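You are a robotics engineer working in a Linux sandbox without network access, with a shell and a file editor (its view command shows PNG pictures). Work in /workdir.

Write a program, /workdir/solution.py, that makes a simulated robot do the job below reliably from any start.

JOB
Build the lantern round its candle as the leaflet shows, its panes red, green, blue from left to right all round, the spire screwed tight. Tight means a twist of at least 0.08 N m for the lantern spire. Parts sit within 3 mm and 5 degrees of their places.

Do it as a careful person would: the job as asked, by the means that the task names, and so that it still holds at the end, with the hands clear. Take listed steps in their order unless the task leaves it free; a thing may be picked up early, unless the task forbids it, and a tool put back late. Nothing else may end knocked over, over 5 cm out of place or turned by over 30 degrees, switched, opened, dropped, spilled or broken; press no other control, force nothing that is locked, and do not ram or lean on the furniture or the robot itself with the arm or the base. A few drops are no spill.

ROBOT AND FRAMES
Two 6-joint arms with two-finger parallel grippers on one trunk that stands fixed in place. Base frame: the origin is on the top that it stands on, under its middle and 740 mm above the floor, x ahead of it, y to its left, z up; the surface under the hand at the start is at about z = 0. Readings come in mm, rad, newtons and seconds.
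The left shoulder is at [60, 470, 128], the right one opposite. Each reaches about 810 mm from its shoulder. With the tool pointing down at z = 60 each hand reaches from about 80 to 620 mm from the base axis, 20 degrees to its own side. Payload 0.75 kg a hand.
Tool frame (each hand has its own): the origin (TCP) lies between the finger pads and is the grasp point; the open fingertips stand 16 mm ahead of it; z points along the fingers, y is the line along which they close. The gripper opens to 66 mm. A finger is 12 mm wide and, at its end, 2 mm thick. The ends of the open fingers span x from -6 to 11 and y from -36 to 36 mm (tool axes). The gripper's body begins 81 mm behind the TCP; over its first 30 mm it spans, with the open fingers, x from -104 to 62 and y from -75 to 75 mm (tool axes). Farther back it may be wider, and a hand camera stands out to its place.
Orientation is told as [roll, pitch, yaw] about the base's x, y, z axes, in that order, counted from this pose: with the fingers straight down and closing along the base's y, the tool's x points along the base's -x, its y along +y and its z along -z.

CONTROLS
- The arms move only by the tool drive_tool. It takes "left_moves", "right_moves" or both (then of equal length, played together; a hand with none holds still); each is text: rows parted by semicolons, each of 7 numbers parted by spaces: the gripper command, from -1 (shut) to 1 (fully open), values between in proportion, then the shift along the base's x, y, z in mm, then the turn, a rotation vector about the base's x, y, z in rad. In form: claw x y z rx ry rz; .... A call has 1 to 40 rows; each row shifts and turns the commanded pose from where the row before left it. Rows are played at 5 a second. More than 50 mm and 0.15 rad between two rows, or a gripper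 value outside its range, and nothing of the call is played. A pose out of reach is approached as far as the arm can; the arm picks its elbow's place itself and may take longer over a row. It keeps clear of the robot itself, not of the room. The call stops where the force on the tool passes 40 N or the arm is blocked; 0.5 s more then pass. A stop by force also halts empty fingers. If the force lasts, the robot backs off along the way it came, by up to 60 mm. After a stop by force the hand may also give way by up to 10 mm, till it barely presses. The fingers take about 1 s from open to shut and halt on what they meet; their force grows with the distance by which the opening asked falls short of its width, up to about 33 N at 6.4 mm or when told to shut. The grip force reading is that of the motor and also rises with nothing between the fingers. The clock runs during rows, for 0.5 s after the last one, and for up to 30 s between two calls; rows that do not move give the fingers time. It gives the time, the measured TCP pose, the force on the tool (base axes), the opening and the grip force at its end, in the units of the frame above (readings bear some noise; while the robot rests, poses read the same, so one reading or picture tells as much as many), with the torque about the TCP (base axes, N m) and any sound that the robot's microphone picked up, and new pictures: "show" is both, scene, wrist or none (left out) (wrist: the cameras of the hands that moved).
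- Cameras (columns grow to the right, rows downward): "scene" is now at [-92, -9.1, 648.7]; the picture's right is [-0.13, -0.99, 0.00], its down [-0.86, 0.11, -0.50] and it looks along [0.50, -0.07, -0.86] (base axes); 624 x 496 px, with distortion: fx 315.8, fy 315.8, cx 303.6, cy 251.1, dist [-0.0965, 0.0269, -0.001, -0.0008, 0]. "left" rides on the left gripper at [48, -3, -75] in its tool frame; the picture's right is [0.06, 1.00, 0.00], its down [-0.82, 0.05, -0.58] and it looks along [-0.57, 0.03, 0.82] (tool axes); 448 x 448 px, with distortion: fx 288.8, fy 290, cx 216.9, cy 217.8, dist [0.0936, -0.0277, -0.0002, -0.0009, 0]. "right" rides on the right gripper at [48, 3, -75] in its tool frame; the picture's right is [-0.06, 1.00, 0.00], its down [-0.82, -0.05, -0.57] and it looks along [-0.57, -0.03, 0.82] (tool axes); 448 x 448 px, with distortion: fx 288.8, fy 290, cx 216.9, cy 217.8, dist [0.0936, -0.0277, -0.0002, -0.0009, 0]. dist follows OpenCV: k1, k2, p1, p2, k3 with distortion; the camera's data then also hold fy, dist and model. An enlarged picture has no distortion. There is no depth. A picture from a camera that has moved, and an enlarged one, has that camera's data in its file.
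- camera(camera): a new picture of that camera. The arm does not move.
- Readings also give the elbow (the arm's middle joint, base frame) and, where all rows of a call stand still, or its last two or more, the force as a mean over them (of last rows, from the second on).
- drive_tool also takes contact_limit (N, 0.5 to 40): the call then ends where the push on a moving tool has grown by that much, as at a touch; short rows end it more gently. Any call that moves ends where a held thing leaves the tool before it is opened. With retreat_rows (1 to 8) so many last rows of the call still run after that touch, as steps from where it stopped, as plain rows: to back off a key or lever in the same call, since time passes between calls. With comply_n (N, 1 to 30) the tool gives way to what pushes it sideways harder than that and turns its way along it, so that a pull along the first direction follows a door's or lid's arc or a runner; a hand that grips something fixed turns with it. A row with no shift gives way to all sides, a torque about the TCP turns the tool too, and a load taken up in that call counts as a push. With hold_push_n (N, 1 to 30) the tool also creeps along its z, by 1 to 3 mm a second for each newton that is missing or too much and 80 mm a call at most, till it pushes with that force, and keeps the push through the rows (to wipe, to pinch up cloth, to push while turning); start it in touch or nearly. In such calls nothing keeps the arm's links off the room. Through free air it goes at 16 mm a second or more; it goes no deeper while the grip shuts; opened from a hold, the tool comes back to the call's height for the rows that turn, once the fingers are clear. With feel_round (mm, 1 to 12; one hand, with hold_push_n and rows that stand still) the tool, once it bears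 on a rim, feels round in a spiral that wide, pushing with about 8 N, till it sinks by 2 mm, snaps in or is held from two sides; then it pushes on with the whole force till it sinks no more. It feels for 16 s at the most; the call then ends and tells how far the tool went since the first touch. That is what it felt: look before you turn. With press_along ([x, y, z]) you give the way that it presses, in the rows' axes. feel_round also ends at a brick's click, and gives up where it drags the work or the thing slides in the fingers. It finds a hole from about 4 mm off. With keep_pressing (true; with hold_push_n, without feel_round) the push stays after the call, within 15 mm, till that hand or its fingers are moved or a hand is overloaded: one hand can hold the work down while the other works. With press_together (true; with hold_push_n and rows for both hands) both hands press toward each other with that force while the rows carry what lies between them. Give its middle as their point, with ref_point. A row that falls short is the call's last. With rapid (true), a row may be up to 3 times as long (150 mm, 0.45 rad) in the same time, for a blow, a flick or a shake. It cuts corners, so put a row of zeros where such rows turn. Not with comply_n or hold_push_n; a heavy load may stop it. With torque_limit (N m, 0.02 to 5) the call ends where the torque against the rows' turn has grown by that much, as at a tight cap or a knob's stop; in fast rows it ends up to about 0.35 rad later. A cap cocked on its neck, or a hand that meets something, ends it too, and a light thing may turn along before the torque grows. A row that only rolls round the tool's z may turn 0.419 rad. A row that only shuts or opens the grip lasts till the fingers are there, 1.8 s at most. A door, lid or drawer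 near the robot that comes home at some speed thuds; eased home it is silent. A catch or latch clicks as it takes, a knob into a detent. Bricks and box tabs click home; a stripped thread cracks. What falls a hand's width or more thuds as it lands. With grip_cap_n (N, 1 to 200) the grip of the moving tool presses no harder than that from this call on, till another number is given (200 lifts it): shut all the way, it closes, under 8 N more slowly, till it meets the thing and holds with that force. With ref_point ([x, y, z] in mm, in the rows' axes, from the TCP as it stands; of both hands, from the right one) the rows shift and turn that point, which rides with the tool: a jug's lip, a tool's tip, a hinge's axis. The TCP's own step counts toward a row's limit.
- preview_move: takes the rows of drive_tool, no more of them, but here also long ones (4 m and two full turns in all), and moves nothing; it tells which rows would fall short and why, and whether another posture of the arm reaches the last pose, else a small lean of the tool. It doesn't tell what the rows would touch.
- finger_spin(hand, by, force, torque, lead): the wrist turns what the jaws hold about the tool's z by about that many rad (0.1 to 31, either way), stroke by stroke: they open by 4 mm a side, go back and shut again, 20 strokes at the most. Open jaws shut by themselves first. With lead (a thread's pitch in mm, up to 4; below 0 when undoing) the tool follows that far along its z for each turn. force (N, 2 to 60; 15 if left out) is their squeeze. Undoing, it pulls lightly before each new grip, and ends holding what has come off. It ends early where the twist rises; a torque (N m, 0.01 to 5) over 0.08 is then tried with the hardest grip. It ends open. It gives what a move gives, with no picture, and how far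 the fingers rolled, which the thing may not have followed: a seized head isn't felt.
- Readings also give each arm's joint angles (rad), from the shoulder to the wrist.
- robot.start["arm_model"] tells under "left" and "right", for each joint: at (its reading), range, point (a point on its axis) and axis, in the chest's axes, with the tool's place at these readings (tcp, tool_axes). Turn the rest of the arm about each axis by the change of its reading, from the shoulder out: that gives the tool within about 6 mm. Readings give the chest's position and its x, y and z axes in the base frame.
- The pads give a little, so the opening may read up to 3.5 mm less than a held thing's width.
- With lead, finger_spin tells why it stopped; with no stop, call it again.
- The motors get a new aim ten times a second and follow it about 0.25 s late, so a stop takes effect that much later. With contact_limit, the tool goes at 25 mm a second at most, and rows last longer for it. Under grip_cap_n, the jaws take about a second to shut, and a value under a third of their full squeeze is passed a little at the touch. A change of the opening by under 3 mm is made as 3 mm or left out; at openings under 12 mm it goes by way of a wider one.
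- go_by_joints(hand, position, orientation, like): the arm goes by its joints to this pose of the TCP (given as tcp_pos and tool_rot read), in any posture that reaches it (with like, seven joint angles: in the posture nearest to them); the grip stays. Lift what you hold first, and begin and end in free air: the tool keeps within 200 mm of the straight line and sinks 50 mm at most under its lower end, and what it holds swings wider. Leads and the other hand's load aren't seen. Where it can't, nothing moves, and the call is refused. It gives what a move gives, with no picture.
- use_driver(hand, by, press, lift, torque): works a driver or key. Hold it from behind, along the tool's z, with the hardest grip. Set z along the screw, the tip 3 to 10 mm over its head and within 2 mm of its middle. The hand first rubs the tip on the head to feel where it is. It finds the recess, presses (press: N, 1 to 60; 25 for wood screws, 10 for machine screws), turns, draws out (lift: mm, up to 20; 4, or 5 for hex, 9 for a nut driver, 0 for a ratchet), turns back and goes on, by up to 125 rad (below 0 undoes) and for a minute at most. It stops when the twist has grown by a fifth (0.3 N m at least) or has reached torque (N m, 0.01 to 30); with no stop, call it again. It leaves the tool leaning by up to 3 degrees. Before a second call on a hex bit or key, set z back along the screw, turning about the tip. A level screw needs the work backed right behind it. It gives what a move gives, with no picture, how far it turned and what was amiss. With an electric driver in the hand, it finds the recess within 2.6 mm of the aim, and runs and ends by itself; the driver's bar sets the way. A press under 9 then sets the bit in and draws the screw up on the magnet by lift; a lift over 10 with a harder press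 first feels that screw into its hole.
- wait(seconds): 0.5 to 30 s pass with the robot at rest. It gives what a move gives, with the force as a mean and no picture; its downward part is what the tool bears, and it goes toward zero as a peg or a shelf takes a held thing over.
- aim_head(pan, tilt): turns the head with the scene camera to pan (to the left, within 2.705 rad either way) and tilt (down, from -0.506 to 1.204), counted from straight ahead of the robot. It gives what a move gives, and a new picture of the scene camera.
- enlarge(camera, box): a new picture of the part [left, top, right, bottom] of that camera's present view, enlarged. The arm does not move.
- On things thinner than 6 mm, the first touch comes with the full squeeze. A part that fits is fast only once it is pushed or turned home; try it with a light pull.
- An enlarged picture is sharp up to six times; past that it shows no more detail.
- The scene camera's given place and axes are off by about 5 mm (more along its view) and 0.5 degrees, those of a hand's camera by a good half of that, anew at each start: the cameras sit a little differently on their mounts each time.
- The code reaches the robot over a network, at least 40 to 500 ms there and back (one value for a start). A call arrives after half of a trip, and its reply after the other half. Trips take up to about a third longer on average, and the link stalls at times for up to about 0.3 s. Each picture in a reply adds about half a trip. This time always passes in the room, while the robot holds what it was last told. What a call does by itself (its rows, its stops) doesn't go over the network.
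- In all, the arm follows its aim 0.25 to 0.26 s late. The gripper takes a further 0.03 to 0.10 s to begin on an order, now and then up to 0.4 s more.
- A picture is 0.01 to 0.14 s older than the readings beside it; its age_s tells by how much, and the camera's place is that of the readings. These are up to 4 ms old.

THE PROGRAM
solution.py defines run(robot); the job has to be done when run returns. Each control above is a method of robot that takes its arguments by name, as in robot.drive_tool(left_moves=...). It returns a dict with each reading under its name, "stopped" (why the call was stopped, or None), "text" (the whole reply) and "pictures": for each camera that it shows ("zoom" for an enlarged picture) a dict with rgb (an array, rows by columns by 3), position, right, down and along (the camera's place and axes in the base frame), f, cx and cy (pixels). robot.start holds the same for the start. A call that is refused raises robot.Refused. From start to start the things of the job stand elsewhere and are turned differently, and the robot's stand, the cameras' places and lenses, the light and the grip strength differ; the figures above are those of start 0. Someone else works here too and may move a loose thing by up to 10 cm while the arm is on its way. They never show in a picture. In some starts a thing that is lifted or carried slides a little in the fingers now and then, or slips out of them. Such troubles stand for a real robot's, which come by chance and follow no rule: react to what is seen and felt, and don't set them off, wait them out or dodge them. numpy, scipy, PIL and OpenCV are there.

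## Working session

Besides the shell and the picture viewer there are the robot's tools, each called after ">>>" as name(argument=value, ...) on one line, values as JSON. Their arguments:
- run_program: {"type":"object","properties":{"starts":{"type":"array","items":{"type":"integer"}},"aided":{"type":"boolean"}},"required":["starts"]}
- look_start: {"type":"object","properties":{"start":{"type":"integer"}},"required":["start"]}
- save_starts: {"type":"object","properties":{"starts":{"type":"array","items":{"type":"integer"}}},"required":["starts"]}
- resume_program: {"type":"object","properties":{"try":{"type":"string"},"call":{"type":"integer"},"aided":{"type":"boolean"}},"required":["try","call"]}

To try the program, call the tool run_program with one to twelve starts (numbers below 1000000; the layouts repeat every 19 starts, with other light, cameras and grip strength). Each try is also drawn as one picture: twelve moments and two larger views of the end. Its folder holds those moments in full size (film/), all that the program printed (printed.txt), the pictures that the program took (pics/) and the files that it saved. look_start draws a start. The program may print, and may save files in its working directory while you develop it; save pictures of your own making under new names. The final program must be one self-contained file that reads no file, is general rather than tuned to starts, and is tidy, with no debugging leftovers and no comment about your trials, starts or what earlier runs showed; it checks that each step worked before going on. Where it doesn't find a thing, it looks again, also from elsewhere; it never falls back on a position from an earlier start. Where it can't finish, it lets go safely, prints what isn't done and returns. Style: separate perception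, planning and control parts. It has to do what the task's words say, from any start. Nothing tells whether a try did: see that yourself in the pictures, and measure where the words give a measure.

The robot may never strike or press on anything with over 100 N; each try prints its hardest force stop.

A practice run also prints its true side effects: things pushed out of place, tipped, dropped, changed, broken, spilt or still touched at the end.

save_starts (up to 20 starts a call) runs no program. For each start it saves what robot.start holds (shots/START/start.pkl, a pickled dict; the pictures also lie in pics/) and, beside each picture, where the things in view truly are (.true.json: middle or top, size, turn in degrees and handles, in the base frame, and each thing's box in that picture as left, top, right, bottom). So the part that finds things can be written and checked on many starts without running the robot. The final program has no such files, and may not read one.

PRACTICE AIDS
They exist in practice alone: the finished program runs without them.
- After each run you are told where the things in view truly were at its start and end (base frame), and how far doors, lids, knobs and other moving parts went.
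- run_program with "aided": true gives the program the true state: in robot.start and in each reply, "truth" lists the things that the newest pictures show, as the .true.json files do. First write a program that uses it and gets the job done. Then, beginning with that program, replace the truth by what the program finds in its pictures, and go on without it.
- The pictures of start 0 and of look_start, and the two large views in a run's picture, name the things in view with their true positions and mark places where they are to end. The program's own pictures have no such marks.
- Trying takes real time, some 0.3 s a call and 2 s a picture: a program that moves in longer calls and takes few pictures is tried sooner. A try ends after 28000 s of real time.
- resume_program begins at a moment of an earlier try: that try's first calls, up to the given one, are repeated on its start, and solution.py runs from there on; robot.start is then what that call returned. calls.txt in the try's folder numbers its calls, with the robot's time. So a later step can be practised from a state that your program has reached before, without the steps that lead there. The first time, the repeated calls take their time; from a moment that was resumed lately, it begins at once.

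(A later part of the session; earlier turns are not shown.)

View /workdir/runs/082_start1019/film.png

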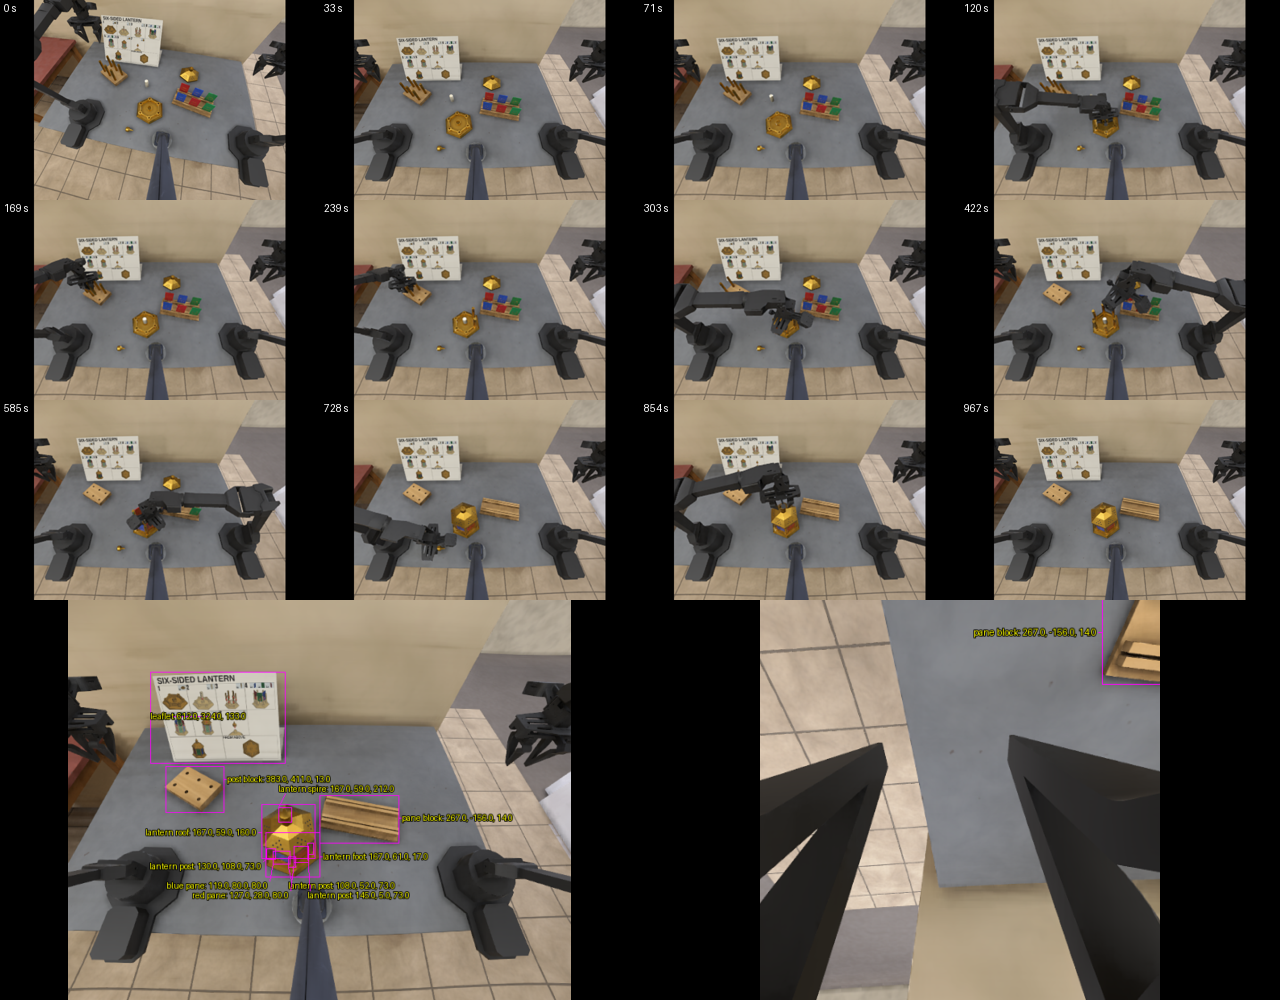

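>>> run_program(starts=[1020,1021,1022,1023,1024,1025,1026,1027,1028])

```text
start 1020: the program ran to its end; ended at 916 s after 482 calls; force stops 0; side effects: none; picture: runs/083_start1020/film.png
truly, at the start (base frame, mm): lantern foot middle [348.0, 86.0, 17.0], turned -11.0 degrees; candle stub middle [293.0, -136.0, 30.0], turned 27.0 degrees; lantern post middle [348.0, 358.0, 66.0], turned 20.0 degrees; lantern post middle [368.0, 302.0, 66.0], turned 20.0 degrees; lantern post middle [388.0, 245.0, 66.0], turned 20.0 degrees; lantern post middle [405.0, 378.0, 66.0], turned 20.0 degrees; lantern post middle [425.0, 322.0, 66.0], turned 20.0 degrees; lantern post middle [445.0, 265.0, 66.0], turned 20.0 degrees; red pane middle [128.0, -215.0, 57.0], turned -107.0 degrees; green pane middle [171.0, -314.0, 57.0], turned -107.0 degrees; blue pane middle [152.0, -137.0, 57.0], turned -107.0 degrees; red pane middle [219.0, -157.0, 57.0], turned -107.0 degrees; green pane middle [104.0, -294.0, 57.0], turned -107.0 degrees; blue pane middle [195.0, -236.0, 57.0], turned -107.0 degrees; lantern roof middle [446.0, -282.0, 40.0], turned -1.0 degrees; lantern spire middle [198.0, 142.0, 14.0], turned 145.0 degrees
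truly, at the end (base frame, mm): lantern foot middle [224.0, -5.0, 17.0], turned -28.0 degrees; lantern post middle [164.0, -8.0, 73.0], turned -59.0 degrees; lantern post middle [196.0, -58.0, 73.0], turned -119.0 degrees; lantern post middle [256.0, -56.0, 73.0], turned -58.0 degrees; lantern post middle [192.0, 45.0, 73.0], turned -118.0 degrees; lantern post middle [251.0, 47.0, 73.0], turned -58.0 degrees; lantern post middle [283.0, -3.0, 73.0], turned 122.0 degrees; red pane middle [179.0, -33.0, 80.0], turned -58.0 degrees; green pane middle [225.0, -57.0, 80.0], turned -179.0 degrees; blue pane middle [178.0, 19.0, 80.0], turned -119.0 degrees; lantern roof middle [223.0, -7.0, 160.0], turned -29.0 degrees; lantern spire middle [223.0, -7.0, 212.0], turned 155.0 degrees; post block middle [397.0, 312.0, 13.0], turned -70.0 degrees; pane block middle [162.0, -225.0, 14.0], turned -107.0 degrees
The lantern is built.

start 1021: the program ran to its end; ended at 837 s after 452 calls; force stops 0; side effects: none; picture: runs/083_start1021/film.png
truly, at the start (base frame, mm): lantern foot middle [338.0, -69.0, 17.0], turned 4.0 degrees; candle stub middle [42.0, 247.0, 30.0], turned -95.0 degrees; lantern post middle [261.0, 337.0, 66.0], turned -13.0 degrees; lantern post middle [247.0, 278.0, 66.0], turned -13.0 degrees; lantern post middle [234.0, 220.0, 66.0], turned -13.0 degrees; lantern post middle [319.0, 323.0, 66.0], turned -13.0 degrees; lantern post middle [306.0, 265.0, 66.0], turned -13.0 degrees; lantern post middle [292.0, 206.0, 66.0], turned -13.0 degrees; red pane middle [193.0, -353.0, 57.0], turned -87.0 degrees; green pane middle [267.0, -431.0, 57.0], turned -87.0 degrees; blue pane middle [188.0, -271.0, 57.0], turned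 -87.0 degrees; red pane middle [258.0, -267.0, 57.0], turned -87.0 degrees; green pane middle [197.0, -435.0, 57.0], turned -87.0 degrees; blue pane middle [262.0, -349.0, 57.0], turned -87.0 degrees; lantern roof middle [536.0, -287.0, 40.0], turned 109.0 degrees; lantern spire middle [97.0, 205.0, 14.0], turned -169.0 degrees
truly, at the end (base frame, mm): lantern foot middle [191.0, -32.0, 17.0], turned 13.0 degrees; lantern post middle [134.0, -14.0, 73.0], turned -78.0 degrees; lantern post middle [147.0, -73.0, 73.0], turned -138.0 degrees; lantern post middle [204.0, -90.0, 73.0], turned -78.0 degrees; lantern post middle [178.0, 26.0, 73.0], turned -138.0 degrees; lantern post middle [248.0, -50.0, 73.0], turned -137.0 degrees; green pane middle [175.0, -81.0, 80.0], turned -17.0 degrees; blue pane middle [225.0, -70.0, 80.0], turned -137.0 degrees; red pane middle [140.0, -43.0, 80.0], turned -78.0 degrees; blue pane middle [156.0, 6.0, 80.0], turned 42.0 degrees; lantern roof middle [190.0, -32.0, 160.0], turned 130.0 degrees; lantern spire middle [190.0, -32.0, 212.0], turned -175.0 degrees; pane block middle [226.0, -351.0, 14.0], turned -87.0 degrees; post block middle [277.0, 272.0, 13.0], turned -103.0 degrees
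The lantern is built.

start 1022: the program ran to its end; ended at 881 s after 470 calls; force stops 0; side effects: none; picture: runs/083_start1022/film.png
truly, at the start (base frame, mm): lantern foot middle [274.0, 0.0, 17.0], turned -162.0 degrees; candle stub middle [128.0, 60.0, 30.0], turned 133.0 degrees; lantern post middle [328.0, 274.0, 66.0], turned 4.0 degrees; lantern post middle [332.0, 214.0, 66.0], turned 4.0 degrees; lantern post middle [336.0, 155.0, 66.0], turned 4.0 degrees; lantern post middle [388.0, 279.0, 66.0], turned 4.0 degrees; lantern post middle [392.0, 219.0, 66.0], turned 4.0 degrees; lantern post middle [396.0, 159.0, 66.0], turned 4.0 degrees; red pane middle [176.0, -300.0, 57.0], turned -76.0 degrees; green pane middle [264.0, -362.0, 57.0], turned -76.0 degrees; blue pane middle [155.0, -220.0, 57.0], turned -76.0 degrees; red pane middle [223.0, -203.0, 57.0], turned -76.0 degrees; green pane middle [196.0, -379.0, 57.0], turned -76.0 degrees; blue pane middle [244.0, -282.0, 57.0], turned -76.0 degrees; lantern roof middle [425.0, -296.0, 40.0], turned -51.0 degrees; lantern spire middle [170.0, 273.0, 14.0], turned 18.0 degrees
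truly, at the end (base frame, mm): lantern foot middle [192.0, -27.0, 17.0], turned -163.0 degrees; lantern post middle [232.0, 16.0, 73.0], turned 47.0 degrees; lantern post middle [250.0, -41.0, 73.0], turned -133.0 degrees; lantern post middle [209.0, -85.0, 73.0], turned -73.0 degrees; lantern post middle [174.0, 30.0, 73.0], turned -14.0 degrees; lantern post middle [134.0, -14.0, 73.0], turned -74.0 degrees; lantern post middle [151.0, -71.0, 73.0], turned -133.0 degrees; green pane middle [180.0, -78.0, 80.0], turned -14.0 degrees; blue pane middle [229.0, -63.0, 80.0], turned -133.0 degrees; red pane middle [142.0, -42.0, 80.0], turned -74.0 degrees; blue pane middle [154.0, 8.0, 80.0], turned 47.0 degrees; lantern roof middle [192.0, -27.0, 160.0], turned -45.0 degrees; lantern spire middle [192.0, -27.0, 212.0], turned -164.0 degrees; pane block middle [207.0, -292.0, 14.0], turned -76.0 degrees; post block middle [362.0, 217.0, 13.0], turned -86.0 degrees
The lantern is built.

start 1023: the program ran to its end; ended at 951 s after 454 calls; force stops 0; side effects: none; picture: runs/083_start1023/film.png
truly, at the start (base frame, mm): lantern foot middle [325.0, 91.0, 17.0], turned -123.0 degrees; candle stub middle [164.0, 47.0, 30.0], turned 72.0 degrees; lantern post middle [324.0, 424.0, 66.0], turned 32.0 degrees; lantern post middle [356.0, 373.0, 66.0], turned 32.0 degrees; lantern post middle [387.0, 322.0, 66.0], turned 32.0 degrees; lantern post middle [375.0, 456.0, 66.0], turned 32.0 degrees; lantern post middle [406.0, 405.0, 66.0], turned 32.0 degrees; lantern post middle [438.0, 354.0, 66.0], turned 32.0 degrees; red pane middle [224.0, -267.0, 57.0], turned -61.0 degrees; green pane middle [324.0, -305.0, 57.0], turned -61.0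 degrees; blue pane middle [184.0, -195.0, 57.0], turned -61.0 degrees; red pane middle [246.0, -162.0, 57.0], turned -61.0 degrees; green pane middle [263.0, -339.0, 57.0], turned -61.0 degrees; blue pane middle [285.0, -234.0, 57.0], turned -61.0 degrees; lantern roof middle [513.0, -175.0, 40.0], turned -62.0 degrees; lantern spire middle [123.0, 246.0, 14.0], turned 41.0 degrees
truly, at the end (base frame, mm): lantern foot middle [194.0, -19.0, 17.0], turned -112.0 degrees; lantern post middle [241.0, 18.0, 73.0], turned 37.0 degrees; lantern post middle [249.0, -41.0, 73.0], turned -142.0 degrees; lantern post middle [202.0, -78.0, 73.0], turned -82.0 degrees; lantern post middle [185.0, 41.0, 73.0], turned -23.0 degrees; lantern post middle [138.0, 4.0, 73.0], turned 37.0 degrees; lantern post middle [147.0, -55.0, 73.0], turned -142.0 degrees; green pane middle [174.0, -66.0, 80.0], turned -22.0 degrees; blue pane middle [225.0, -60.0, 80.0], turned 37.0 degrees; red pane middle [143.0, -25.0, 80.0], turned -82.0 degrees; blue pane middle [162.0, 23.0, 80.0], turned 37.0 degrees; lantern roof middle [194.0, -18.0, 160.0], turned -54.0 degrees; lantern spire middle [194.0, -18.0, 212.0], turned 159.0 degrees; post block middle [381.0, 389.0, 13.0], turned -58.0 degrees; pane block middle [249.0, -253.0, 14.0], turned -62.0 degrees
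The lantern is built.

start 1024: the program ran to its end; ended at 821 s after 469 calls; force stops 0; side effects: none; picture: runs/083_start1024/film.png
truly, at the start (base frame, mm): lantern foot middle [243.0, 145.0, 17.0], turned 19.0 degrees; candle stub middle [297.0, -16.0, 30.0], turned 4.0 degrees; lantern post middle [339.0, 490.0, 66.0], turned 11.0 degrees; lantern post middle [351.0, 431.0, 66.0], turned 11.0 degrees; lantern post middle [362.0, 372.0, 66.0], turned 11.0 degrees; lantern post middle [398.0, 502.0, 66.0], turned 11.0 degrees; lantern post middle [410.0, 443.0, 66.0], turned 11.0 degrees; lantern post middle [421.0, 384.0, 66.0], turned 11.0 degrees; red pane middle [198.0, -218.0, 57.0], turned -93.0 degrees; green pane middle [264.0, -303.0, 57.0], turned -93.0 degrees; blue pane middle [202.0, -136.0, 57.0], turned -93.0 degrees; red pane middle [272.0, -139.0, 57.0], turned -93.0 degrees; green pane middle [194.0, -300.0, 57.0], turned -93.0 degrees; blue pane middle [268.0, -221.0, 57.0], turned -93.0 degrees; lantern roof middle [415.0, -216.0, 40.0], turned -37.0 degrees; lantern spire middle [92.0, 263.0, 14.0], turned 3.0 degrees
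truly, at the end (base frame, mm): lantern foot middle [167.0, 22.0, 17.0], turned 58.0 degrees; lantern post middle [117.0, 54.0, 73.0], turned -93.0 degrees; lantern post middle [114.0, -6.0, 73.0], turned -153.0 degrees; lantern post middle [165.0, -38.0, 73.0], turned -93.0 degrees; lantern post middle [170.0, 82.0, 73.0], turned -33.0 degrees; lantern post middle [220.0, 50.0, 73.0], turned 27.0 degrees; lantern post middle [218.0, -10.0, 73.0], turned -33.0 degrees; red pane middle [195.0, 65.0, 80.0], turned 147.0 degrees; green pane middle [144.0, 68.0, 80.0], turned 27.0 degrees; red pane middle [139.0, -22.0, 80.0], turned -33.0 degrees; blue pane middle [116.0, 24.0, 80.0], turned -93.0 degrees; lantern roof middle [168.0, 22.0, 160.0], turned 115.0 degrees; lantern spire middle [168.0, 22.0, 212.0], turned 145.0 degrees; post block middle [379.0, 438.0, 13.0], turned -79.0 degrees; pane block middle [228.0, -220.0, 14.0], turned -94.0 degrees; leaflet middle [596.0, 334.0, 133.0], turned -85.0 degrees
The lantern is built.

start 1025: the program ran to its end; ended at 789 s after 451 calls; force stops 0; side effects: none; picture: runs/083_start1025/film.png
truly, at the start (base frame, mm): lantern foot middle [324.0, 76.0, 17.0], turned -106.0 degrees; candle stub middle [99.0, 285.0, 30.0], turned 98.0 degrees; lantern post middle [347.0, 454.0, 66.0], turned 15.0 degrees; lantern post middle [362.0, 396.0, 66.0], turned 15.0 degrees; lantern post middle [377.0, 337.0, 66.0], turned 15.0 degrees; lantern post middle [405.0, 469.0, 66.0], turned 15.0 degrees; lantern post middle [420.0, 411.0, 66.0], turned 15.0 degrees; lantern post middle [435.0, 353.0, 66.0], turned 15.0 degrees; red pane middle [227.0, -214.0, 57.0], turned -98.0 degrees; green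 pane middle [284.0, -305.0, 57.0], turned -98.0 degrees; blue pane middle [239.0, -133.0, 57.0], turned -98.0 degrees; red pane middle [308.0, -143.0, 57.0], turned -98.0 degrees; green pane middle [215.0, -295.0, 57.0], turned -98.0 degrees; blue pane middle [296.0, -224.0, 57.0], turned -98.0 degrees; lantern roof middle [545.0, -31.0, 40.0], turned 46.0 degrees; lantern spire middle [32.0, 262.0, 14.0], turned -170.0 degrees
truly, at the end (base frame, mm): lantern foot middle [173.0, 4.0, 17.0], turned -122.0 degrees; lantern post middle [122.0, 36.0, 73.0], turned -92.0 degrees; lantern post middle [224.0, -27.0, 73.0], turned -153.0 degrees; lantern post middle [171.0, -55.0, 73.0], turned -92.0 degrees; lantern post middle [175.0, 64.0, 73.0], turned -32.0 degrees; lantern post middle [226.0, 32.0, 73.0], turned -92.0 degrees; lantern post middle [120.0, -24.0, 73.0], turned -32.0 degrees; green pane middle [201.0, 48.0, 80.0], turned -32.0 degrees; red pane middle [121.0, 6.0, 80.0], turned -92.0 degrees; blue pane middle [149.0, 50.0, 80.0], turned -152.0 degrees; lantern roof middle [173.0, 5.0, 160.0], turned 55.0 degrees; lantern spire middle [173.0, 5.0, 212.0], turned 140.0 degrees; post block middle [391.0, 403.0, 13.0], turned -76.0 degrees; pane block middle [263.0, -219.0, 14.0], turned -99.0 degrees; leaflet middle [585.0, 338.0, 133.0], turned -89.0 degrees
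The lantern is built.

start 1026: the program ran to its end; ended at 830 s after 466 calls; force stops 0; side effects: none; picture: runs/083_start1026/film.png
truly, at the start (base frame, mm): lantern foot middle [207.0, 67.0, 17.0], turned -107.0 degrees; candle stub middle [135.0, -138.0, 30.0], turned -128.0 degrees; lantern post middle [204.0, 327.0, 66.0], turned 15.0 degrees; lantern post middle [219.0, 269.0, 66.0], turned 15.0 degrees; lantern post middle [234.0, 211.0, 66.0], turned 15.0 degrees; lantern post middle [262.0, 343.0, 66.0], turned 15.0 degrees; lantern post middle [277.0, 285.0, 66.0], turned 15.0 degrees; lantern post middle [292.0, 227.0, 66.0], turned 15.0 degrees; red pane middle [219.0, -301.0, 57.0], turned -124.0 degrees; green pane middle [231.0, -408.0, 57.0], turned -124.0 degrees; blue pane middle [264.0, -233.0, 57.0], turned -124.0 degrees; red pane middle [322.0, -271.0, 57.0], turned -124.0 degrees; green pane middle [173.0, -369.0, 57.0], turned -124.0 degrees; blue pane middle [277.0, -340.0, 57.0], turned -124.0 degrees; lantern roof middle [499.0, -228.0, 40.0], turned 82.0 degrees; lantern spire middle [79.0, 208.0, 14.0], turned -166.0 degrees
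truly, at the end (base frame, mm): lantern foot middle [168.0, -12.0, 17.0], turned -116.0 degrees; lantern post middle [114.0, 14.0, 73.0], turned -87.0 degrees; lantern post middle [118.0, -45.0, 73.0], turned -27.0 degrees; lantern post middle [172.0, -71.0, 73.0], turned -87.0 degrees; lantern post middle [163.0, 48.0, 73.0], turned -27.0 degrees; lantern post middle [217.0, 21.0, 73.0], turned 34.0 degrees; lantern post middle [221.0, -38.0, 73.0], turned -146.0 degrees; blue pane middle [196.0, -55.0, 80.0], turned -146.0 degrees; red pane middle [116.0, -15.0, 80.0], turned -87.0 degrees; green pane middle [145.0, -58.0, 80.0], turned -26.0 degrees; blue pane middle [139.0, 31.0, 80.0], turned -147.0 degrees; lantern roof middle [167.0, -12.0, 160.0], turned 121.0 degrees; lantern spire middle [167.0, -12.0, 212.0], turned 16.0 degrees; pane block middle [245.0, -319.0, 14.0], turned -124.0 degrees; post block middle [247.0, 277.0, 13.0], turned -75.0 degrees; leaflet middle [505.0, 167.0, 133.0], turned -84.0 degrees
Trouble: the left arm was held up (stopped in row 6 (left hand): the held thing left the tool; the commanded pose is now the measured one).
The lantern is built.

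start 1027: the program ran to its end; ended at 787 s after 453 calls; force stops 0; side effects: none; picture: runs/083_start1027/film.png
truly, at the start (base frame, mm): lantern foot middle [226.0, -33.0, 17.0], turned -172.0 degrees; candle stub middle [368.0, 191.0, 30.0], turned -87.0 degrees; lantern post middle [225.0, 326.0, 66.0], turned -5.0 degrees; lantern post middle [219.0, 266.0, 66.0], turned -5.0 degrees; lantern post middle [214.0, 206.0, 66.0], turned -5.0 degrees; lantern post middle [284.0, 321.0, 66.0], turned -5.0 degrees; lantern post middle [279.0, 261.0, 66.0], turned -5.0 degrees; lantern post middle [274.0, 201.0, 66.0], turned -5.0 degrees; red pane middle [179.0, -326.0, 57.0], turned -77.0 degrees; green pane middle [266.0, -390.0, 57.0], turned -77.0 degrees; blue pane middle [161.0, -246.0, 57.0], turned -77.0 degrees; red pane middle [230.0, -230.0, 57.0], turned -77.0 degrees; green pane middle [197.0, -406.0, 57.0], turned -77.0 degrees; blue pane middle [248.0, -310.0, 57.0], turned -77.0 degrees; lantern roof middle [469.0, -254.0, 40.0], turned -32.0 degrees; lantern spire middle [90.0, 40.0, 14.0], turned 2.0 degrees
truly, at the end (base frame, mm): lantern foot middle [200.0, -28.0, 17.0], turned -171.0 degrees; candle stub middle [200.0, -29.0, 46.0], turned -109.0 degrees; lantern post middle [145.0, -6.0, 73.0], turned -82.0 degrees; lantern post middle [154.0, -66.0, 73.0], turned -142.0 degrees; lantern post middle [209.0, -87.0, 73.0], turned -82.0 degrees; lantern post middle [191.0, 31.0, 73.0], turned -22.0 degrees; lantern post middle [256.0, -50.0, 73.0], turned -142.0 degrees; green pane middle [181.0, -76.0, 80.0], turned -22.0 degrees; blue pane middle [233.0, -69.0, 80.0], turned 38.0 degrees; red pane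 middle [149.0, -36.0, 80.0], turned -82.0 degrees; blue pane middle [168.0, 13.0, 80.0], turned 38.0 degrees; lantern roof middle [200.0, -28.0, 160.0], turned 7.0 degrees; lantern spire middle [200.0, -28.0, 212.0], turned 134.0 degrees; pane block middle [214.0, -318.0, 14.0], turned -78.0 degrees; post block middle [249.0, 264.0, 13.0], turned -95.0 degrees
The lantern is built.

start 1028: the program ran to its end; ended at 902 s after 454 calls; force stops 0; side effects: none; picture: runs/083_start1028/film.png
truly, at the start (base frame, mm): lantern foot middle [211.0, 90.0, 17.0], turned 52.0 degrees; candle stub middle [458.0, 276.0, 30.0], turned 98.0 degrees; lantern post middle [340.0, 412.0, 66.0], turned -16.0 degrees; lantern post middle [324.0, 354.0, 66.0], turned -16.0 degrees; lantern post middle [308.0, 296.0, 66.0], turned -16.0 degrees; lantern post middle [397.0, 396.0, 66.0], turned -16.0 degrees; lantern post middle [381.0, 338.0, 66.0], turned -16.0 degrees; lantern post middle [365.0, 280.0, 66.0], turned -16.0 degrees; red pane middle [182.0, -171.0, 57.0], turned -112.0 degrees; green pane middle [216.0, -274.0, 57.0], turned -112.0 degrees; blue pane middle [213.0, -96.0, 57.0], turned -112.0 degrees; red pane middle [278.0, -122.0, 57.0], turned -112.0 degrees; green pane middle [151.0, -247.0, 57.0], turned -112.0 degrees; blue pane middle [247.0, -198.0, 57.0], turned -112.0 degrees; lantern roof middle [505.0, -114.0, 40.0], turned 20.0 degrees; lantern spire middle [195.0, 354.0, 14.0], turned -179.0 degrees
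truly, at the end (base frame, mm): lantern foot middle [166.0, 55.0, 17.0], turned 46.0 degrees; candle stub middle [167.0, 55.0, 46.0], turned 114.0 degrees; lantern post middle [124.0, 96.0, 73.0], turned -104.0 degrees; lantern post middle [109.0, 39.0, 73.0], turned -45.0 degrees; lantern post middle [152.0, -3.0, 73.0], turned -105.0 degrees; lantern post middle [181.0, 113.0, 73.0], turned -44.0 degrees; lantern post middle [224.0, 72.0, 73.0], turned -105.0 degrees; lantern post middle [209.0, 14.0, 73.0], turned -45.0 degrees; red pane middle [203.0, 92.0, 80.0], turned 136.0 degrees; green pane middle [153.0, 105.0, 80.0], turned 16.0 degrees; red pane middle [131.0, 17.0, 80.0], turned -45.0 degrees; blue pane middle [117.0, 67.0, 80.0], turned -104.0 degrees; lantern roof middle [167.0, 55.0, 160.0], turned 44.0 degrees; lantern spire middle [167.0, 55.0, 212.0], turned 140.0 degrees; post block middle [352.0, 346.0, 13.0], turned -105.0 degrees; pane block middle [212.0, -184.0, 14.0], turned -112.0 degrees
The lantern is built.
```

```bash
cd /workdir
ls runs/083_start1026; tail -32 runs/083_start1026/calls.txt | cut -c1-220; for s in runs/082_start* runs/083_start*; do echo $s $(cat $s/printed.txt | tr '\n' '|' | cut -c1-200); done
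```

```text
calls.txt
film
film.png
pics
printed.txt
solution.py
435 792.5 s drive_tool
436 794.9 s drive_tool
437 794.9 s enlarge
438 795.2 s enlarge
439 796.4 s drive_tool
440 801.6 s drive_tool
441 802.7 s drive_tool
442 804.3 s drive_tool
443 804.4 s enlarge
444 804.6 s enlarge
445 805.9 s drive_tool
446 807.1 s drive_tool
447 808.9 s drive_tool
448 809.6 s go_by_joints
449 810.8 s drive_tool
450 811.6 s drive_tool
451 811.6 s enlarge
452 811.9 s enlarge
453 813.3 s drive_tool
454 814.8 s drive_tool
455 815.6 s go_by_joints
456 816.7 s drive_tool
457 817.5 s drive_tool
458 817.6 s enlarge
459 817.9 s enlarge
460 819.9 s drive_tool
461 820.8 s go_by_joints
462 824.8 s drive_tool
463 824.9 s enlarge
464 825.2 s enlarge
465 826.3 s go_by_joints
466 830.0 s drive_tool
runs/082_start1019 The lantern is built.|
runs/083_start1020 The lantern is built.|
runs/083_start1021 The lantern is built.|
runs/083_start1022 The lantern is built.|
runs/083_start1023 The lantern is built.|
runs/083_start1024 The lantern is built.|
runs/083_start1025 The lantern is built.|
runs/083_start1026 Trouble: the left arm was held up (stopped in row 6 (left hand): the held thing left the tool; the commanded pose is now the measured one).|The lantern is built.|
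runs/083_start1027 The lantern is built.|
runs/083_start1028 The lantern is built.|
```

```bash
cd /workdir && cat src/h_arm.py
```

```text
from g_kin import *
from f_survey import *
from devhooks import *  # dev
# =============================================================================
# Control: moving one arm
# =============================================================================

FULL_OPENING = 66.0
CAMERA_MOUNTS = {"left": pose((47.86, -2.63, -74.92), rotation((-0.4903, -0.4616, 1.4599))),
                 "right": pose((47.65, 2.9, -75.71), rotation((-0.4692, -0.498, 1.5744)))}
ROW_SHIFT, ROW_TURN, ROW_ROLL, ROWS_PER_CALL = 49.0, 0.148, 0.35, 40


def claw_for(width):
    return 2 * min(width, FULL_OPENING) / FULL_OPENING - 1


class Link:
    """The robot and its newest readings."""

    def __init__(self, robot):
        self.robot = robot
        self.readings = dict(robot.start)

    def call(self, name, **arguments):
        try:
            reply = getattr(self.robot, name)(**arguments)
        except self.robot.Refused as refusal:
            raise Trouble(f"{name} was refused: {refusal}")
        self.readings.update(reply)
        return reply

    def picture(self, camera, box=None):
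        if box is None:
            return self.call("camera", camera=camera)["pictures"][camera]
        return self.call("enlarge", camera=camera, box=[int(round(v)) for v in box])["pictures"]["zoom"]


class Head:
    def __init__(self, link):
        self.link = link
        self.lens = link.readings["pictures"]["scene"]
        self.grey = USUAL_GREY

    def aim(self, pan, tilt):
        self.lens = self.link.call("aim_head", pan=pan, tilt=tilt)["pictures"]["scene"]
        self.grey = table_colour(View(self.lens))

    def look(self, points=None, border=0.0):
        """The picture taken when the head was aimed, or a new one enlarged round the given points."""
        if points is None:
            return View(self.lens, grey=self.grey)
        box = frame(self.lens, reported_camera(self.lens), points, border)
        return View(self.link.picture("scene", box), grey=self.grey)


def eased(length, fastest, slowest):
    """The fractions of a way that are done after each row, with gentle steps at both ends."""
    first, last = [], []
    step = slowest
    while sum(first) + sum(last) < length:
        last.append(step)
        if sum(first) + sum(last) < length:
            first.append(min(fastest, 2 * step))
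        step = min(fastest, 2 * step)
    steps = np.array(first + last[::-1] or [1.0])
    return np.cumsum(steps) / steps.sum()


class Lags:
    """How far friction and weight keep each joint behind its aim; learned from where the joints come to rest."""

    USUAL = 1e-3 * np.array([[-0.7, 2.2, 0, 0, 1.4], [3.5, 2.7, -21.2, 13.7, 0.3], [0.3, 5.0, -12.2, 0, 7.0],
                             [0, 2.1, 0, 0, 1.3], [0.4, 1.8, -14.1, 0, 4.5], [0, 2.6, 0, 0, 2.0]])

    def __init__(self, chain):
        self.chain = chain
        self.weights = self.USUAL.copy()
        self.doubts = np.tile(0.1 * np.eye(5), (6, 1, 1))

    def terms(self, q, sense, pace):
        """For each joint: one, the way it turns (-1, 0 or 1), the lever of the hand's weight, and their products."""
        tool, points, axes = self.chain.frames(q)
        lever = np.cross(apply(tool, (-10, 0, -90)) - points, axes)[:, 2] / 400
        return np.stack(np.broadcast_arrays(1.0, sense, lever, sense * lever, sense * pace), 1)

    def at(self, q, sense=0.0, pace=0.0):
        return (self.weights * self.terms(q, sense, pace)).sum(1)

    def learn(self, q, sense, pace, errors, joints):
        for joint, terms in zip(joints, self.terms(q, sense, pace)[joints]):
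            self.doubts[joint] += np.diag([0.003, 0.003, 0, 0, 0])
            along = self.doubts[joint] @ terms
            gain = along / (terms @ along + 1)
            self.weights[joint] += gain * np.clip(errors[joint], -0.012, 0.012)
            self.doubts[joint] -= np.outer(gain, along)


class Arm:
    """One arm. Joint angles are in terms of the readings; tool poses are the true ones."""

    def __init__(self, link, side):
        self.link, self.side = link, side
        self.chain = Chain(link.readings, side)
        self.lens = link.readings["pictures"][side]
        self.offsets = np.zeros(6)
        self.mount, self.grey = CAMERA_MOUNTS[side], USUAL_GREY
        self.lags = Lags(self.chain)
        self.claw = 1.0
        self.aim = None

    def reading(self, name):
        return np.array(self.link.readings[f"{self.side}_{name}"], float)

    @property
    def q(self):
        """The joint angles, refined by the tool's pose, which is read more finely."""
        q = self.reading("joint angles")[JOINTS]
        error = difference(tool_pose(self.reading("tcp_pos"), self.reading("tool_rot")), self.chain.forward(q))
        return q + self.chain.step(q, error)

    @property
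    def width(self):
        return float(self.reading("width"))

    @property
    def pose(self):
        return self.tool_at(self.q)

    def tool_at(self, q):
        return self.chain.forward(q + self.offsets)

    def distance(self, where):
        """How far the origin of a pose is from the shoulder."""
        return np.linalg.norm(where[:3, 3] - self.chain.shoulder)

    def joints_for(self, tool):
        q = self.chain.solve(tool)
        if q is None:
            raise Trouble(f"the {self.side} arm cannot reach a pose")
        q += self.chain.step(q, difference(tool, self.chain.forward(q)))
        return q - self.offsets

    def regain_aim(self):
        """Sets the commanded pose, which is not reported and strays over many rows, to a known one."""
        aim = self.q + self.lags.at(self.q)
        goal = self.chain.forward(aim)
        angles = Rotation.from_matrix(goal[:3, :3] @ FINGERS_DOWN).as_euler("xyz")
        self.link.call("go_by_joints", hand=self.side, position=goal[:3, 3].tolist(), orientation=angles.tolist(),
                       like=np.insert(aim, 2, 0.0).tolist())
        self.aim = aim

    def rows(self, aims):
        """The rows that take the commanded pose through these joint aims."""
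        if self.aim is None:
            self.regain_aim()
        rows = []
        for before, aim in zip([self.aim, *aims], aims):
            step = difference(self.chain.forward(aim), self.chain.forward(before))
            count = 1 + int(max(np.linalg.norm(step[:3]) / ROW_SHIFT, np.linalg.norm(step[3:]) / ROW_TURN))
            rows += [np.r_[self.claw, step / count]] * count
        return rows

    def play(self, rows, aim, **options):
        """Sends rows that end at this joint aim. Tells whether all of them were played."""
        self.aim = None
        for k in range(0, len(rows), ROWS_PER_CALL):
            moves = ";".join(" ".join(f"{v:.6f}" for v in row) for row in rows[k:k + ROWS_PER_CALL])
            reply = self.link.call("drive_tool", **{f"{self.side}_moves": moves}, **options)
            play_log(self, aim, reply)  # dev
            if reply["stopped"] or "reach" in reply["text"]:
                return False
        self.aim = aim
        return True

    def follow(self, path, free=True, **options):
        """Takes the joints through the path, one entry a row. Tells whether all of it was played."""
        if self.aim is None:
            self.regain_aim()
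        path = np.vstack([self.q, path])
        steps = np.diff(path, axis=0)
        moving = np.ptp(path, axis=0) > 0.0012
        pace = np.minimum(np.abs(steps[-3:].sum(0)) / 0.1, 1.0)
        sense, aims = np.zeros(6), []
        for q, step in zip(path, np.vstack([steps, np.zeros(6)])):
            sense = np.where(moving & (np.abs(step) > 1e-4), np.sign(step), sense)
            aims.append(q + self.lags.at(q, sense, pace))
        played = self.play(self.rows(aims), aims[-1], **options)
        lag_log(self, path, aims, sense, free and played)  # dev
        if played and free:
            turned = np.minimum(path[-1] * sense, self.q * sense) - (path[-7:] * sense).min(0) > 0.004
            self.lags.learn(path[-1], sense, pace, path[-1] - self.q, np.flatnonzero(turned))
        return played

    def line(self, goal, point=(0, 0, 0), fastest=30.0, slowest=3.0, start=None):
        """The joint path on which a point of the tool goes straight to where it is at the goal."""
        start = (self.pose if start is None else start) @ pose(point)
        step = difference(goal @ pose(point), start)
        path = np.array([self.joints_for(nudged(start, done * step) @ inverse(pose(point)))
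                         for done in eased(np.linalg.norm(step * LEVER), fastest, slowest)])
        return np.unwrap(np.vstack([self.q, path]), axis=0)[1:]

    def arrive(self, path):
        """Follows a path through free air and checks that the arm got to its end."""
        if not self.follow(path) or np.abs(self.q - path[-1]).max() > 0.06:
            raise Trouble(f"the {self.side} arm was held up ({self.link.readings['stopped']})")

    def move(self, goal, **pace):
        self.arrive(self.line(goal, **pace))

    def travel(self, q, goal):
        """How far the tool goes on the straight way in joint space, with turns counted as shifts."""
        samples = [self.chain.forward(q + s * (goal - q)) for s in np.linspace(0, 1, 7)]
        steps = np.array([difference(b, a) for a, b in zip(samples, samples[1:])])
        return 6 * max(np.linalg.norm(steps[:, :3], axis=1).max(), 310 * np.linalg.norm(steps[:, 3:], axis=1).max())

    def swing(self, corners):
        """Goes straight in joint space to each of the given postures in turn."""
        self.regain_aim()
        legs = zip([self.q, *corners], corners)
        self.arrive(np.vstack([a + eased(self.travel(a, b), 43.0, 6.0 if b is corners[-1] else 15.0)[:, None] * (b - a)
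                               for a, b in legs]))

    def lift_by_shoulder(self, height):
        """Raises the hand by at least a small height, whatever it carries."""
        start = self.pose[2, 3]
        self.follow([self.q - 0.003 * np.eye(6)[1]], free=False)
        for _ in range(8):
            if self.aim is not None and self.pose[2, 3] < start + height:
                aim = self.aim - 0.005 * np.eye(6)[1]
                self.play(self.rows([aim]), aim)
        return self.pose[2, 3] - start

    def roll(self, angle, step=ROW_ROLL, **options):
        """Turns the hand about its own axis."""
        if self.aim is None:
            self.regain_aim()
        count = 1 + int(abs(angle) / step)
        change = angle * self.chain.roll_sense
        row = np.r_[self.claw, 0, 0, 0, self.chain.frames(self.aim)[2][5] * change / count]
        self.play([row] * count, self.aim + change * np.eye(6)[5], **options)

    def twist(self, squeeze, angle, torque, step=ROW_ROLL):
        """Shuts the fingers and screws on by that angle. Tells whether the twist rose by that torque first."""
        self.open_to(0, grip_cap_n=squeeze)
        self.roll(angle, step, torque_limit=torque)
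        return "torque grew" in (self.link.readings["stopped"] or "")

    def open_to(self, width, **options):
        """Sets the fingers. First the aims drop their lead, under which the joints would creep on."""
        aim = self.q + self.lags.at(self.q)
        rows = self.rows([aim])
        self.claw = claw_for(width)
        self.play(rows + [np.r_[self.claw, np.zeros(6)]], aim, **options)

    def look(self, points=None, border=0.0):
        """A picture from the hand's camera, enlarged round the given points and a border in mm."""
        camera = self.pose @ self.mount
        return View(self.link.picture(self.side, frame(self.lens, camera, points, border)), camera, self.grey)

    def fingers(self, margin=1.0):
        return gripper_shape(self.width), self.pose, margin
```

```bash
cd /workdir && for r in 054 056 072 073 074 075 076; do for d in runs/${r}_*; do echo "=== $d"; head -c 1500 $d/solution.py | head -40; echo; echo "--- printed"; head -c 900 $d/printed.txt; done; done 2>/dev/null | head -150
```

```text
=== runs/054_start239
import sys; sys.path[:0]=['/workdir','/workdir/src']
from res import *
def run(robot):
    job=resumed(robot,'052_start239/ck/15.pkl'); quiet()
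    job.world.spire.put(job.arms[1].pose); job.world.spire.forget(); job.arms[1].open_to(30); job.withdraw(job.arms[1]); job.run(); try_undo(job)

--- printed
The lantern is built.
0.08 the twist at the wrist rose to the torque asked for -0.209 2
0.08685995721495487
0.08 the twist at the wrist rose to the torque asked for -0.175 2
0.21120305333349165
0.1 None -0.593 1
0.20044358863262346
0.2 None -0.593 1
0.21244234291481234
=== runs/056_start239
import sys; sys.path[:0]=['/workdir','/workdir/src']
from res import *
def run(robot):
    job=resumed(robot,'052_start239/ck/15.pkl'); quiet(); W=job.world; arm=job.arms[1]
    W.spire.put(W.roof.pose@SPIRE_SEAT,W.roof)
    def truth(full=False):
        T=robot.camera(camera='right')['truth']; g=lambda s:[t for t in T if s in t['name']][0]
        if full: print(g('spire'))
        return 'spire-roof %.1f roof %.1f z %.2f'%(wrap(g('spire')['yaw']-g('roof')['yaw'],360),g('roof')['yaw'],g('spire')['centre'][2])
    def spin(by,tq,**k):
        r=robot.finger_spin(hand=arm.side,by=by,torque=tq,**k); job.link.readings.update(r); arm.aim=None; arm.claw=1.0
        job.regrip_spire(arm); print(by,tq,str(r['stopped'])[:30],r['fingers rolled'],r['strokes'],r.get('sound'),truth())
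    job.regrip_spire(arm); print(truth(True))
    spin(4.0,.14,lead=1.0); spin(-0.8,.1,force=30); spin(4.0,.14,lead=1.0); spin(4.0,.2,lead=1.0); spin(4.0,.3,lead=1.0); spin(-0.8,.12,force=30); spin(-0.8,.2,force=30);spin(4.0,.45,lead=1.0); spin(4.0,.7,lead=1.0)

--- printed
{'name': 'lantern spire', 'centre': [183.0, -33.0, 212.0], 'size': [28.0, 28.0, 42.0], 'yaw': 107.0, 'tilt': 0, 'foot_top_z': [191.0, 233.0]}
spire-roof -134.0 roof -119.0 z 212.00
4.0 0.14 the twist at the wrist rose to 0.227 2 None spire-roof -135.0 roof -118.0 z 212.00
-0.8 0.1 the twist at the wrist rose to -0.209 2 None spire-roof -123.0 roof -117.0 z 212.00
4.0 0.14 the twist at the wrist rose to 0.209 2 None spire-roof -135.0 roof -117.0 z 212.00
4.0 0.2 the twist at the wrist rose to 0.489 2 None spire-roof -135.0 roof -118.0 z 212.00
4.0 0.3 the twist at the wrist rose to 1.658 4 None spire-roof -134.0 roof -120.0 z 212.00
-0.8 0.12 the twist at the wrist rose to -0.314 2 None spire-roof -118.0 roof -115.0 z 212.00
-0.8 0.2 None -0.803 1 None spire-roof -82.0 roof -114.0 z 212.00
4.0 0.45 it turns too hard, or the stro 2.234 3 None spire-roof -135.0 roof -120.0 z 212.00
4.0 0.7 === runs/072_start1006
def run(robot):
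    print(robot.start['text'])

--- printed
time_s: 886.6
left_tcp_pos: [175.4, 5.2, 214.3]
left_tool_rot: [-0.014, 0.054, 0.174]
left_force: [1.6, -3.4, 2.3]
left_wrist_torque: [0.11, 0.0, 0.0]
left_width: 39.9
left_grip_force: 0.0
left_joint angles: [1.304, 0.431, 0.0, 1.012, 0.056, 1.689, 1.485]
left_elbow: [107.1, 297.1, 376.1]
right_tcp_pos: [259.5, -467.4, 303.6]
right_tool_rot: [0.023, -0.028, -0.064]
right_force: [0.2, 0.3, 0.0]
right_wrist_torque: [-0.01, 0.02, 0.0]
right_width: 45.9
right_grip_force: 0.0
right_joint angles: [-0.007, -0.51, 0.0, 1.796, 0.021, 1.826, 0.061]
right_elbow: [-33.9, -468.9, 419.2]
left joints allow a turn about the tool's z of: [4.538, -1.571]
chest position: [0.1, -0.1, 128.0]
chest axes: [[1.0, 0.0, 0.0], [0.0, 1.0, 0.0], [0.0, 0.0, 1.0]]
head pan, tilt: [0.002, 1.002]
=== runs/073_start1006
def short(r): print([l for l in r['text'].split('\n') if not l.startswith(('right_','chest','head','left_elbow'))])
def tr(r): print([(t['name'][8:],t['centre'],t['yaw'],t['tilt']) for t in r.get('truth',[]) if any(k in t['name'] for k in ('roof','spire','foot'))])
def run(robot):
    short(robot.start); tr(robot.camera(camera='left'))
    short(robot.finger_spin(hand='left',by=4.0,torque=0.18,lead=1.0)); tr(robot.camera(camera='left'))

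--- printed
['time_s: 889.1', 'left_tcp_pos: [175.5, 5.3, 212.7]', 'left_tool_rot: [-0.01, 0.054, 0.18]', 'left_force: [1.1, -1.3, 3.0]', 'left_wrist_torque: [0.01, 0.02, 0.02]', 'left_width: 39.9', 'left_grip_force: 0.0', 'left_joint angles: [1.304, 0.433, 0.0, 1.016, 0.056, 1.688, 1.491]', "left joints allow a turn about the tool's z of: [4.538, -1.571]"]
[('foot', [179.0, 3.0, 17.0], -122.0, 0), ('roof', [179.0, 3.0, 160.0], 54.0, 0), ('spire', [179.0, 3.0, 212.0], 167.0, 0)]
['time_s: 934.5', 'left_tcp_pos: [175.4, 5.2, 215.7]', 'left_tool_rot: [-0.063, 0.023, -1.387]', 'left_force: [-0.1, 0.0, 0.0]', 'left_mean force: [-0.18, 0.27, -0.33]', 'left_wrist_torque: [0.06, 0.04, -0.02]', 'left_width: 65.7', 'left_grip_force: 0.2', 'left_joint angles: [1.302, 0.466, 0.0, 0.951, 0.061, 1.752, -0.075]', 'fingers rolled: 1.152', 'strokes: 2', 'stopped: the twist at the wrist rose to the torque asked for'=== runs/074_start1006
def short(r): print([l for l in r['text'].split('\n') if not l.startswith(('right_','chest','head','left_elbow'))])
def tr(r): print([(t['name'][8:],t['centre'],t['yaw'],t['tilt']) for t in r.get('truth',[]) if any(k in t['name'] for k in ('roof','spire','foot'))])
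def run(robot):
    short(robot.start); tr(robot.camera(camera='left'))

--- printed
['time_s: 922.7', 'left_tcp_pos: [176.6, 4.1, 252.0]', 'left_tool_rot: [-0.052, 0.019, -1.342]', 'left_force: [1.0, -0.5, -0.5]', 'left_wrist_torque: [0.0, 0.01, 0.01]', 'left_width: 66.0', 'left_grip_force: 0.0', 'left_joint angles: [1.304, 0.51, 0.0, 0.752, 0.056, 1.901, -0.021]', 'stopped: the force on the tool changed by as much as was asked; the commanded pose is now the measured one', 'fingers rolled: 0.785', 'strokes: 1']
[('foot', [179.0, 3.0, 17.0], -122.0, 0), ('roof', [179.0, 3.0, 160.0], 55.0, 0), ('spire', [179.0, 3.0, 212.0], 147.0, 0)]
=== runs/075_start1006
def short(r): print([l for l in r['text'].split('\n') if not l.startswith(('right_','chest','head','left_elbow'))])
def tr(r): print([(t['name'][8:],t['centre'],t['yaw'],t['tilt']) for t in r.get('truth',[]) if any(k in t['name'] for k in ('roof','spire','foot'))])
def run(robot):
    short(robot.start); tr(robot.camera(camera='left'))

--- printed
['time_s: 931.1', 'left_tcp_pos: [174.1, 4.3, 213.4]', 'left_tool_rot: [-0.007, 0.053, 0.18]', 'left_force: [4.0, -10.7, 4.0]', 'left_wrist_torque: [0.15, 0.1, -0.01]', 'left_width: 39.9', 'left_grip_force: 0.0', 'left_joint angles: [1.309, 0.438, 0.0, 1.005, 0.054, 1.695, 1.496]', "left joints allow a turn about the tool's z of: [4.538, -1.571]"]
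[('foot', [179.0, 3.0, 17.0], -122.0, 0), ('roof', [179.0, 3.0, 160.0], 55.0, 0), ('spire', [179.0, 3.0, 212.0], 147.0, 0)]
=== runs/076_start1006
import sys; sys.path[:0]=['/workdir','/workdir/src']
from m_job import *
import pickle
def tr(r): return [(t['name'][8:12],t['centre'],t['yaw'],t['tilt']) for t in r.get('truth',[]) if any(k in t['name'] for k in ('roof','spire','foot'))]
def run(robot):
    link=Link(robot); link.readings['pictures']={'left':robot.camera(camera='left')['pictures']['left']}
    link.readings.setdefault('arm_model',pickle.load(open('/workdir/shots/200/start.pkl','rb'))['arm_model'])
    arm=Arm(link,'left'); arm.claw=claw_for(40)
    def p(n): R=link.readings; print(n,R['left_tcp_pos'],round(arm.q[5],3),R['left_width'],R['left_wrist_torque'],R['left_force'],R.get('stopped'),tr(robot.camera(camera='left')))
    def roll(angle,step,**o):
        if arm.aim is None: arm.regain_aim()
        count=1+int(abs(angle)/step); change=angle*arm.chain.roll_sense
        row=np.r_[arm.claw,0,0,0,arm.chain.frames(arm.aim)[2][5]*change/count]
        return arm.play([row]*count,arm.aim+change*np.eye(6)[5],**o)
    for tq,step in ((0.1,0.08),(0.18,0.08),(0.18,0.08),(0.25,0.15)):
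        arm.open_to(0,grip_cap_n=200); p('shut')
        roll(1.5,step,torque_limit=tq); p(f'roll {tq}')
        arm.open_to(40); arm.roll(-1.5-arm.q[5]*arm.chain.roll_sense); p('back')
    for tq in (0.06,0.09,0.12,0.2):
        arm.open_to(0); roll(-0.8,0.05,torque_limit=tq); p(f'undo {tq}'); arm.open_to(40); arm.roll(-0.5-arm.q[5]*arm.chain.roll_sense)

--- printed
shut [175.4, 6.0, 212.1] 1.491 27.9 [0.12, 0.03, 0.0] [-2.0, 3.3, -0.6] None [('foot', [179.0, 3.0, 17.0], -122.0, 0), ('roof', [179.0, 4.0, 160.0], 54.0, 0), ('spir', [179.0, 4.0, 213.0], 167.0, 0)]
roll 0.1 [175.7, 5.4, 212.4] 1.256 27.9 [0.19, 0.11, 0.0] [1.4, -3.9, 1.7] stopped in row 4 (left hand): the torque grew by the amount asked; the commanded pose is now the measured one [('foot', [179.0, 3.0, 17.0], -122.0, 0), ('roof', [179.0, 3.0, 160.0], 54.0, 0), ('spir', [180.0, 3.0, 213.0], 154.0, 0)]
back [175.7, 5.6, 213.1] 1.488 39.9 [-0.13, -0.05, -0.01] [-1.4, 7.3, -4.4] None [('foot', [179.0, 3.0, 17.0], -122.0, 0), ('roof', [179.0, 3.0, 160.0], 54.0, 0), ('spir', [179.0, 3.0, 212.0], 154.0, 0)]
shut [175.6, 5.7, 213.9] 1.494 27.6 [-0.2, 0.03, 0.0] [-1.7, 7.4, -0.1] None [('foot', [179.0, 3.0, 17.0], -122.0, 0), ('roof', [179.0, 3.0, 160.0], 54.0, 0), ('spir', [179.0, 3.0, 213.0],
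```

```bash
cd /workdir && cat > stub_twist.py <<'EOF'
def run(robot):
    side=min(('left','right'),key=lambda s:robot.start[s+'_tcp_pos'][2])
    def truth():
        T=robot.camera(camera=side)['truth']; g=lambda s:[t for t in T if s in t['name']][0]
        return 'spire-roof %.0f roof %.0f z %.0f'%((g('spire')['yaw']-g('roof')['yaw'])%360,g('roof')['yaw'],g('spire')['centre'][2])
    print(side,robot.start[side+'_tcp_pos'],robot.start[side+'_width'],truth())
    def drive(rows,**k): return robot.drive_tool(**{side+'_moves':';'.join(rows)},**k)
    for sign,tq in ((-1,0.08),(-1,0.3),(1,0.08)):
        drive(['-1 0 0 0 0 0 0'],grip_cap_n=200)
        r=drive([f'-1 0 0 0 0 0 {0.04*sign}']*15,torque_limit=tq)
        print('screw on' if sign<0 else 'undo',tq,str(r['stopped'])[:70],truth())
        drive(['0.2 0 0 0 0 0 0'])
EOF
for s in 1020 1023 1026; do echo $s; tail -9 runs/083_start$s/calls.txt | tr '\n' '|'; echo; done; cp stub_twist.py solution.py
```

```text
1020
474 902.3 s enlarge|475 902.8 s enlarge|476 905.0 s drive_tool|477 906.0 s go_by_joints|478 910.1 s drive_tool|479 910.3 s enlarge|480 910.8 s enlarge|481 912.1 s go_by_joints|482 915.9 s drive_tool|
1023
446 935.0 s enlarge|447 936.7 s drive_tool|448 939.0 s drive_tool|449 940.2 s go_by_joints|450 944.5 s drive_tool|451 944.9 s enlarge|452 945.6 s enlarge|453 947.1 s go_by_joints|454 951.3 s drive_tool|
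1026
458 817.6 s enlarge|459 817.9 s enlarge|460 819.9 s drive_tool|461 820.8 s go_by_joints|462 824.8 s drive_tool|463 824.9 s enlarge|464 825.2 s enlarge|465 826.3 s go_by_joints|466 830.0 s drive_tool|
```

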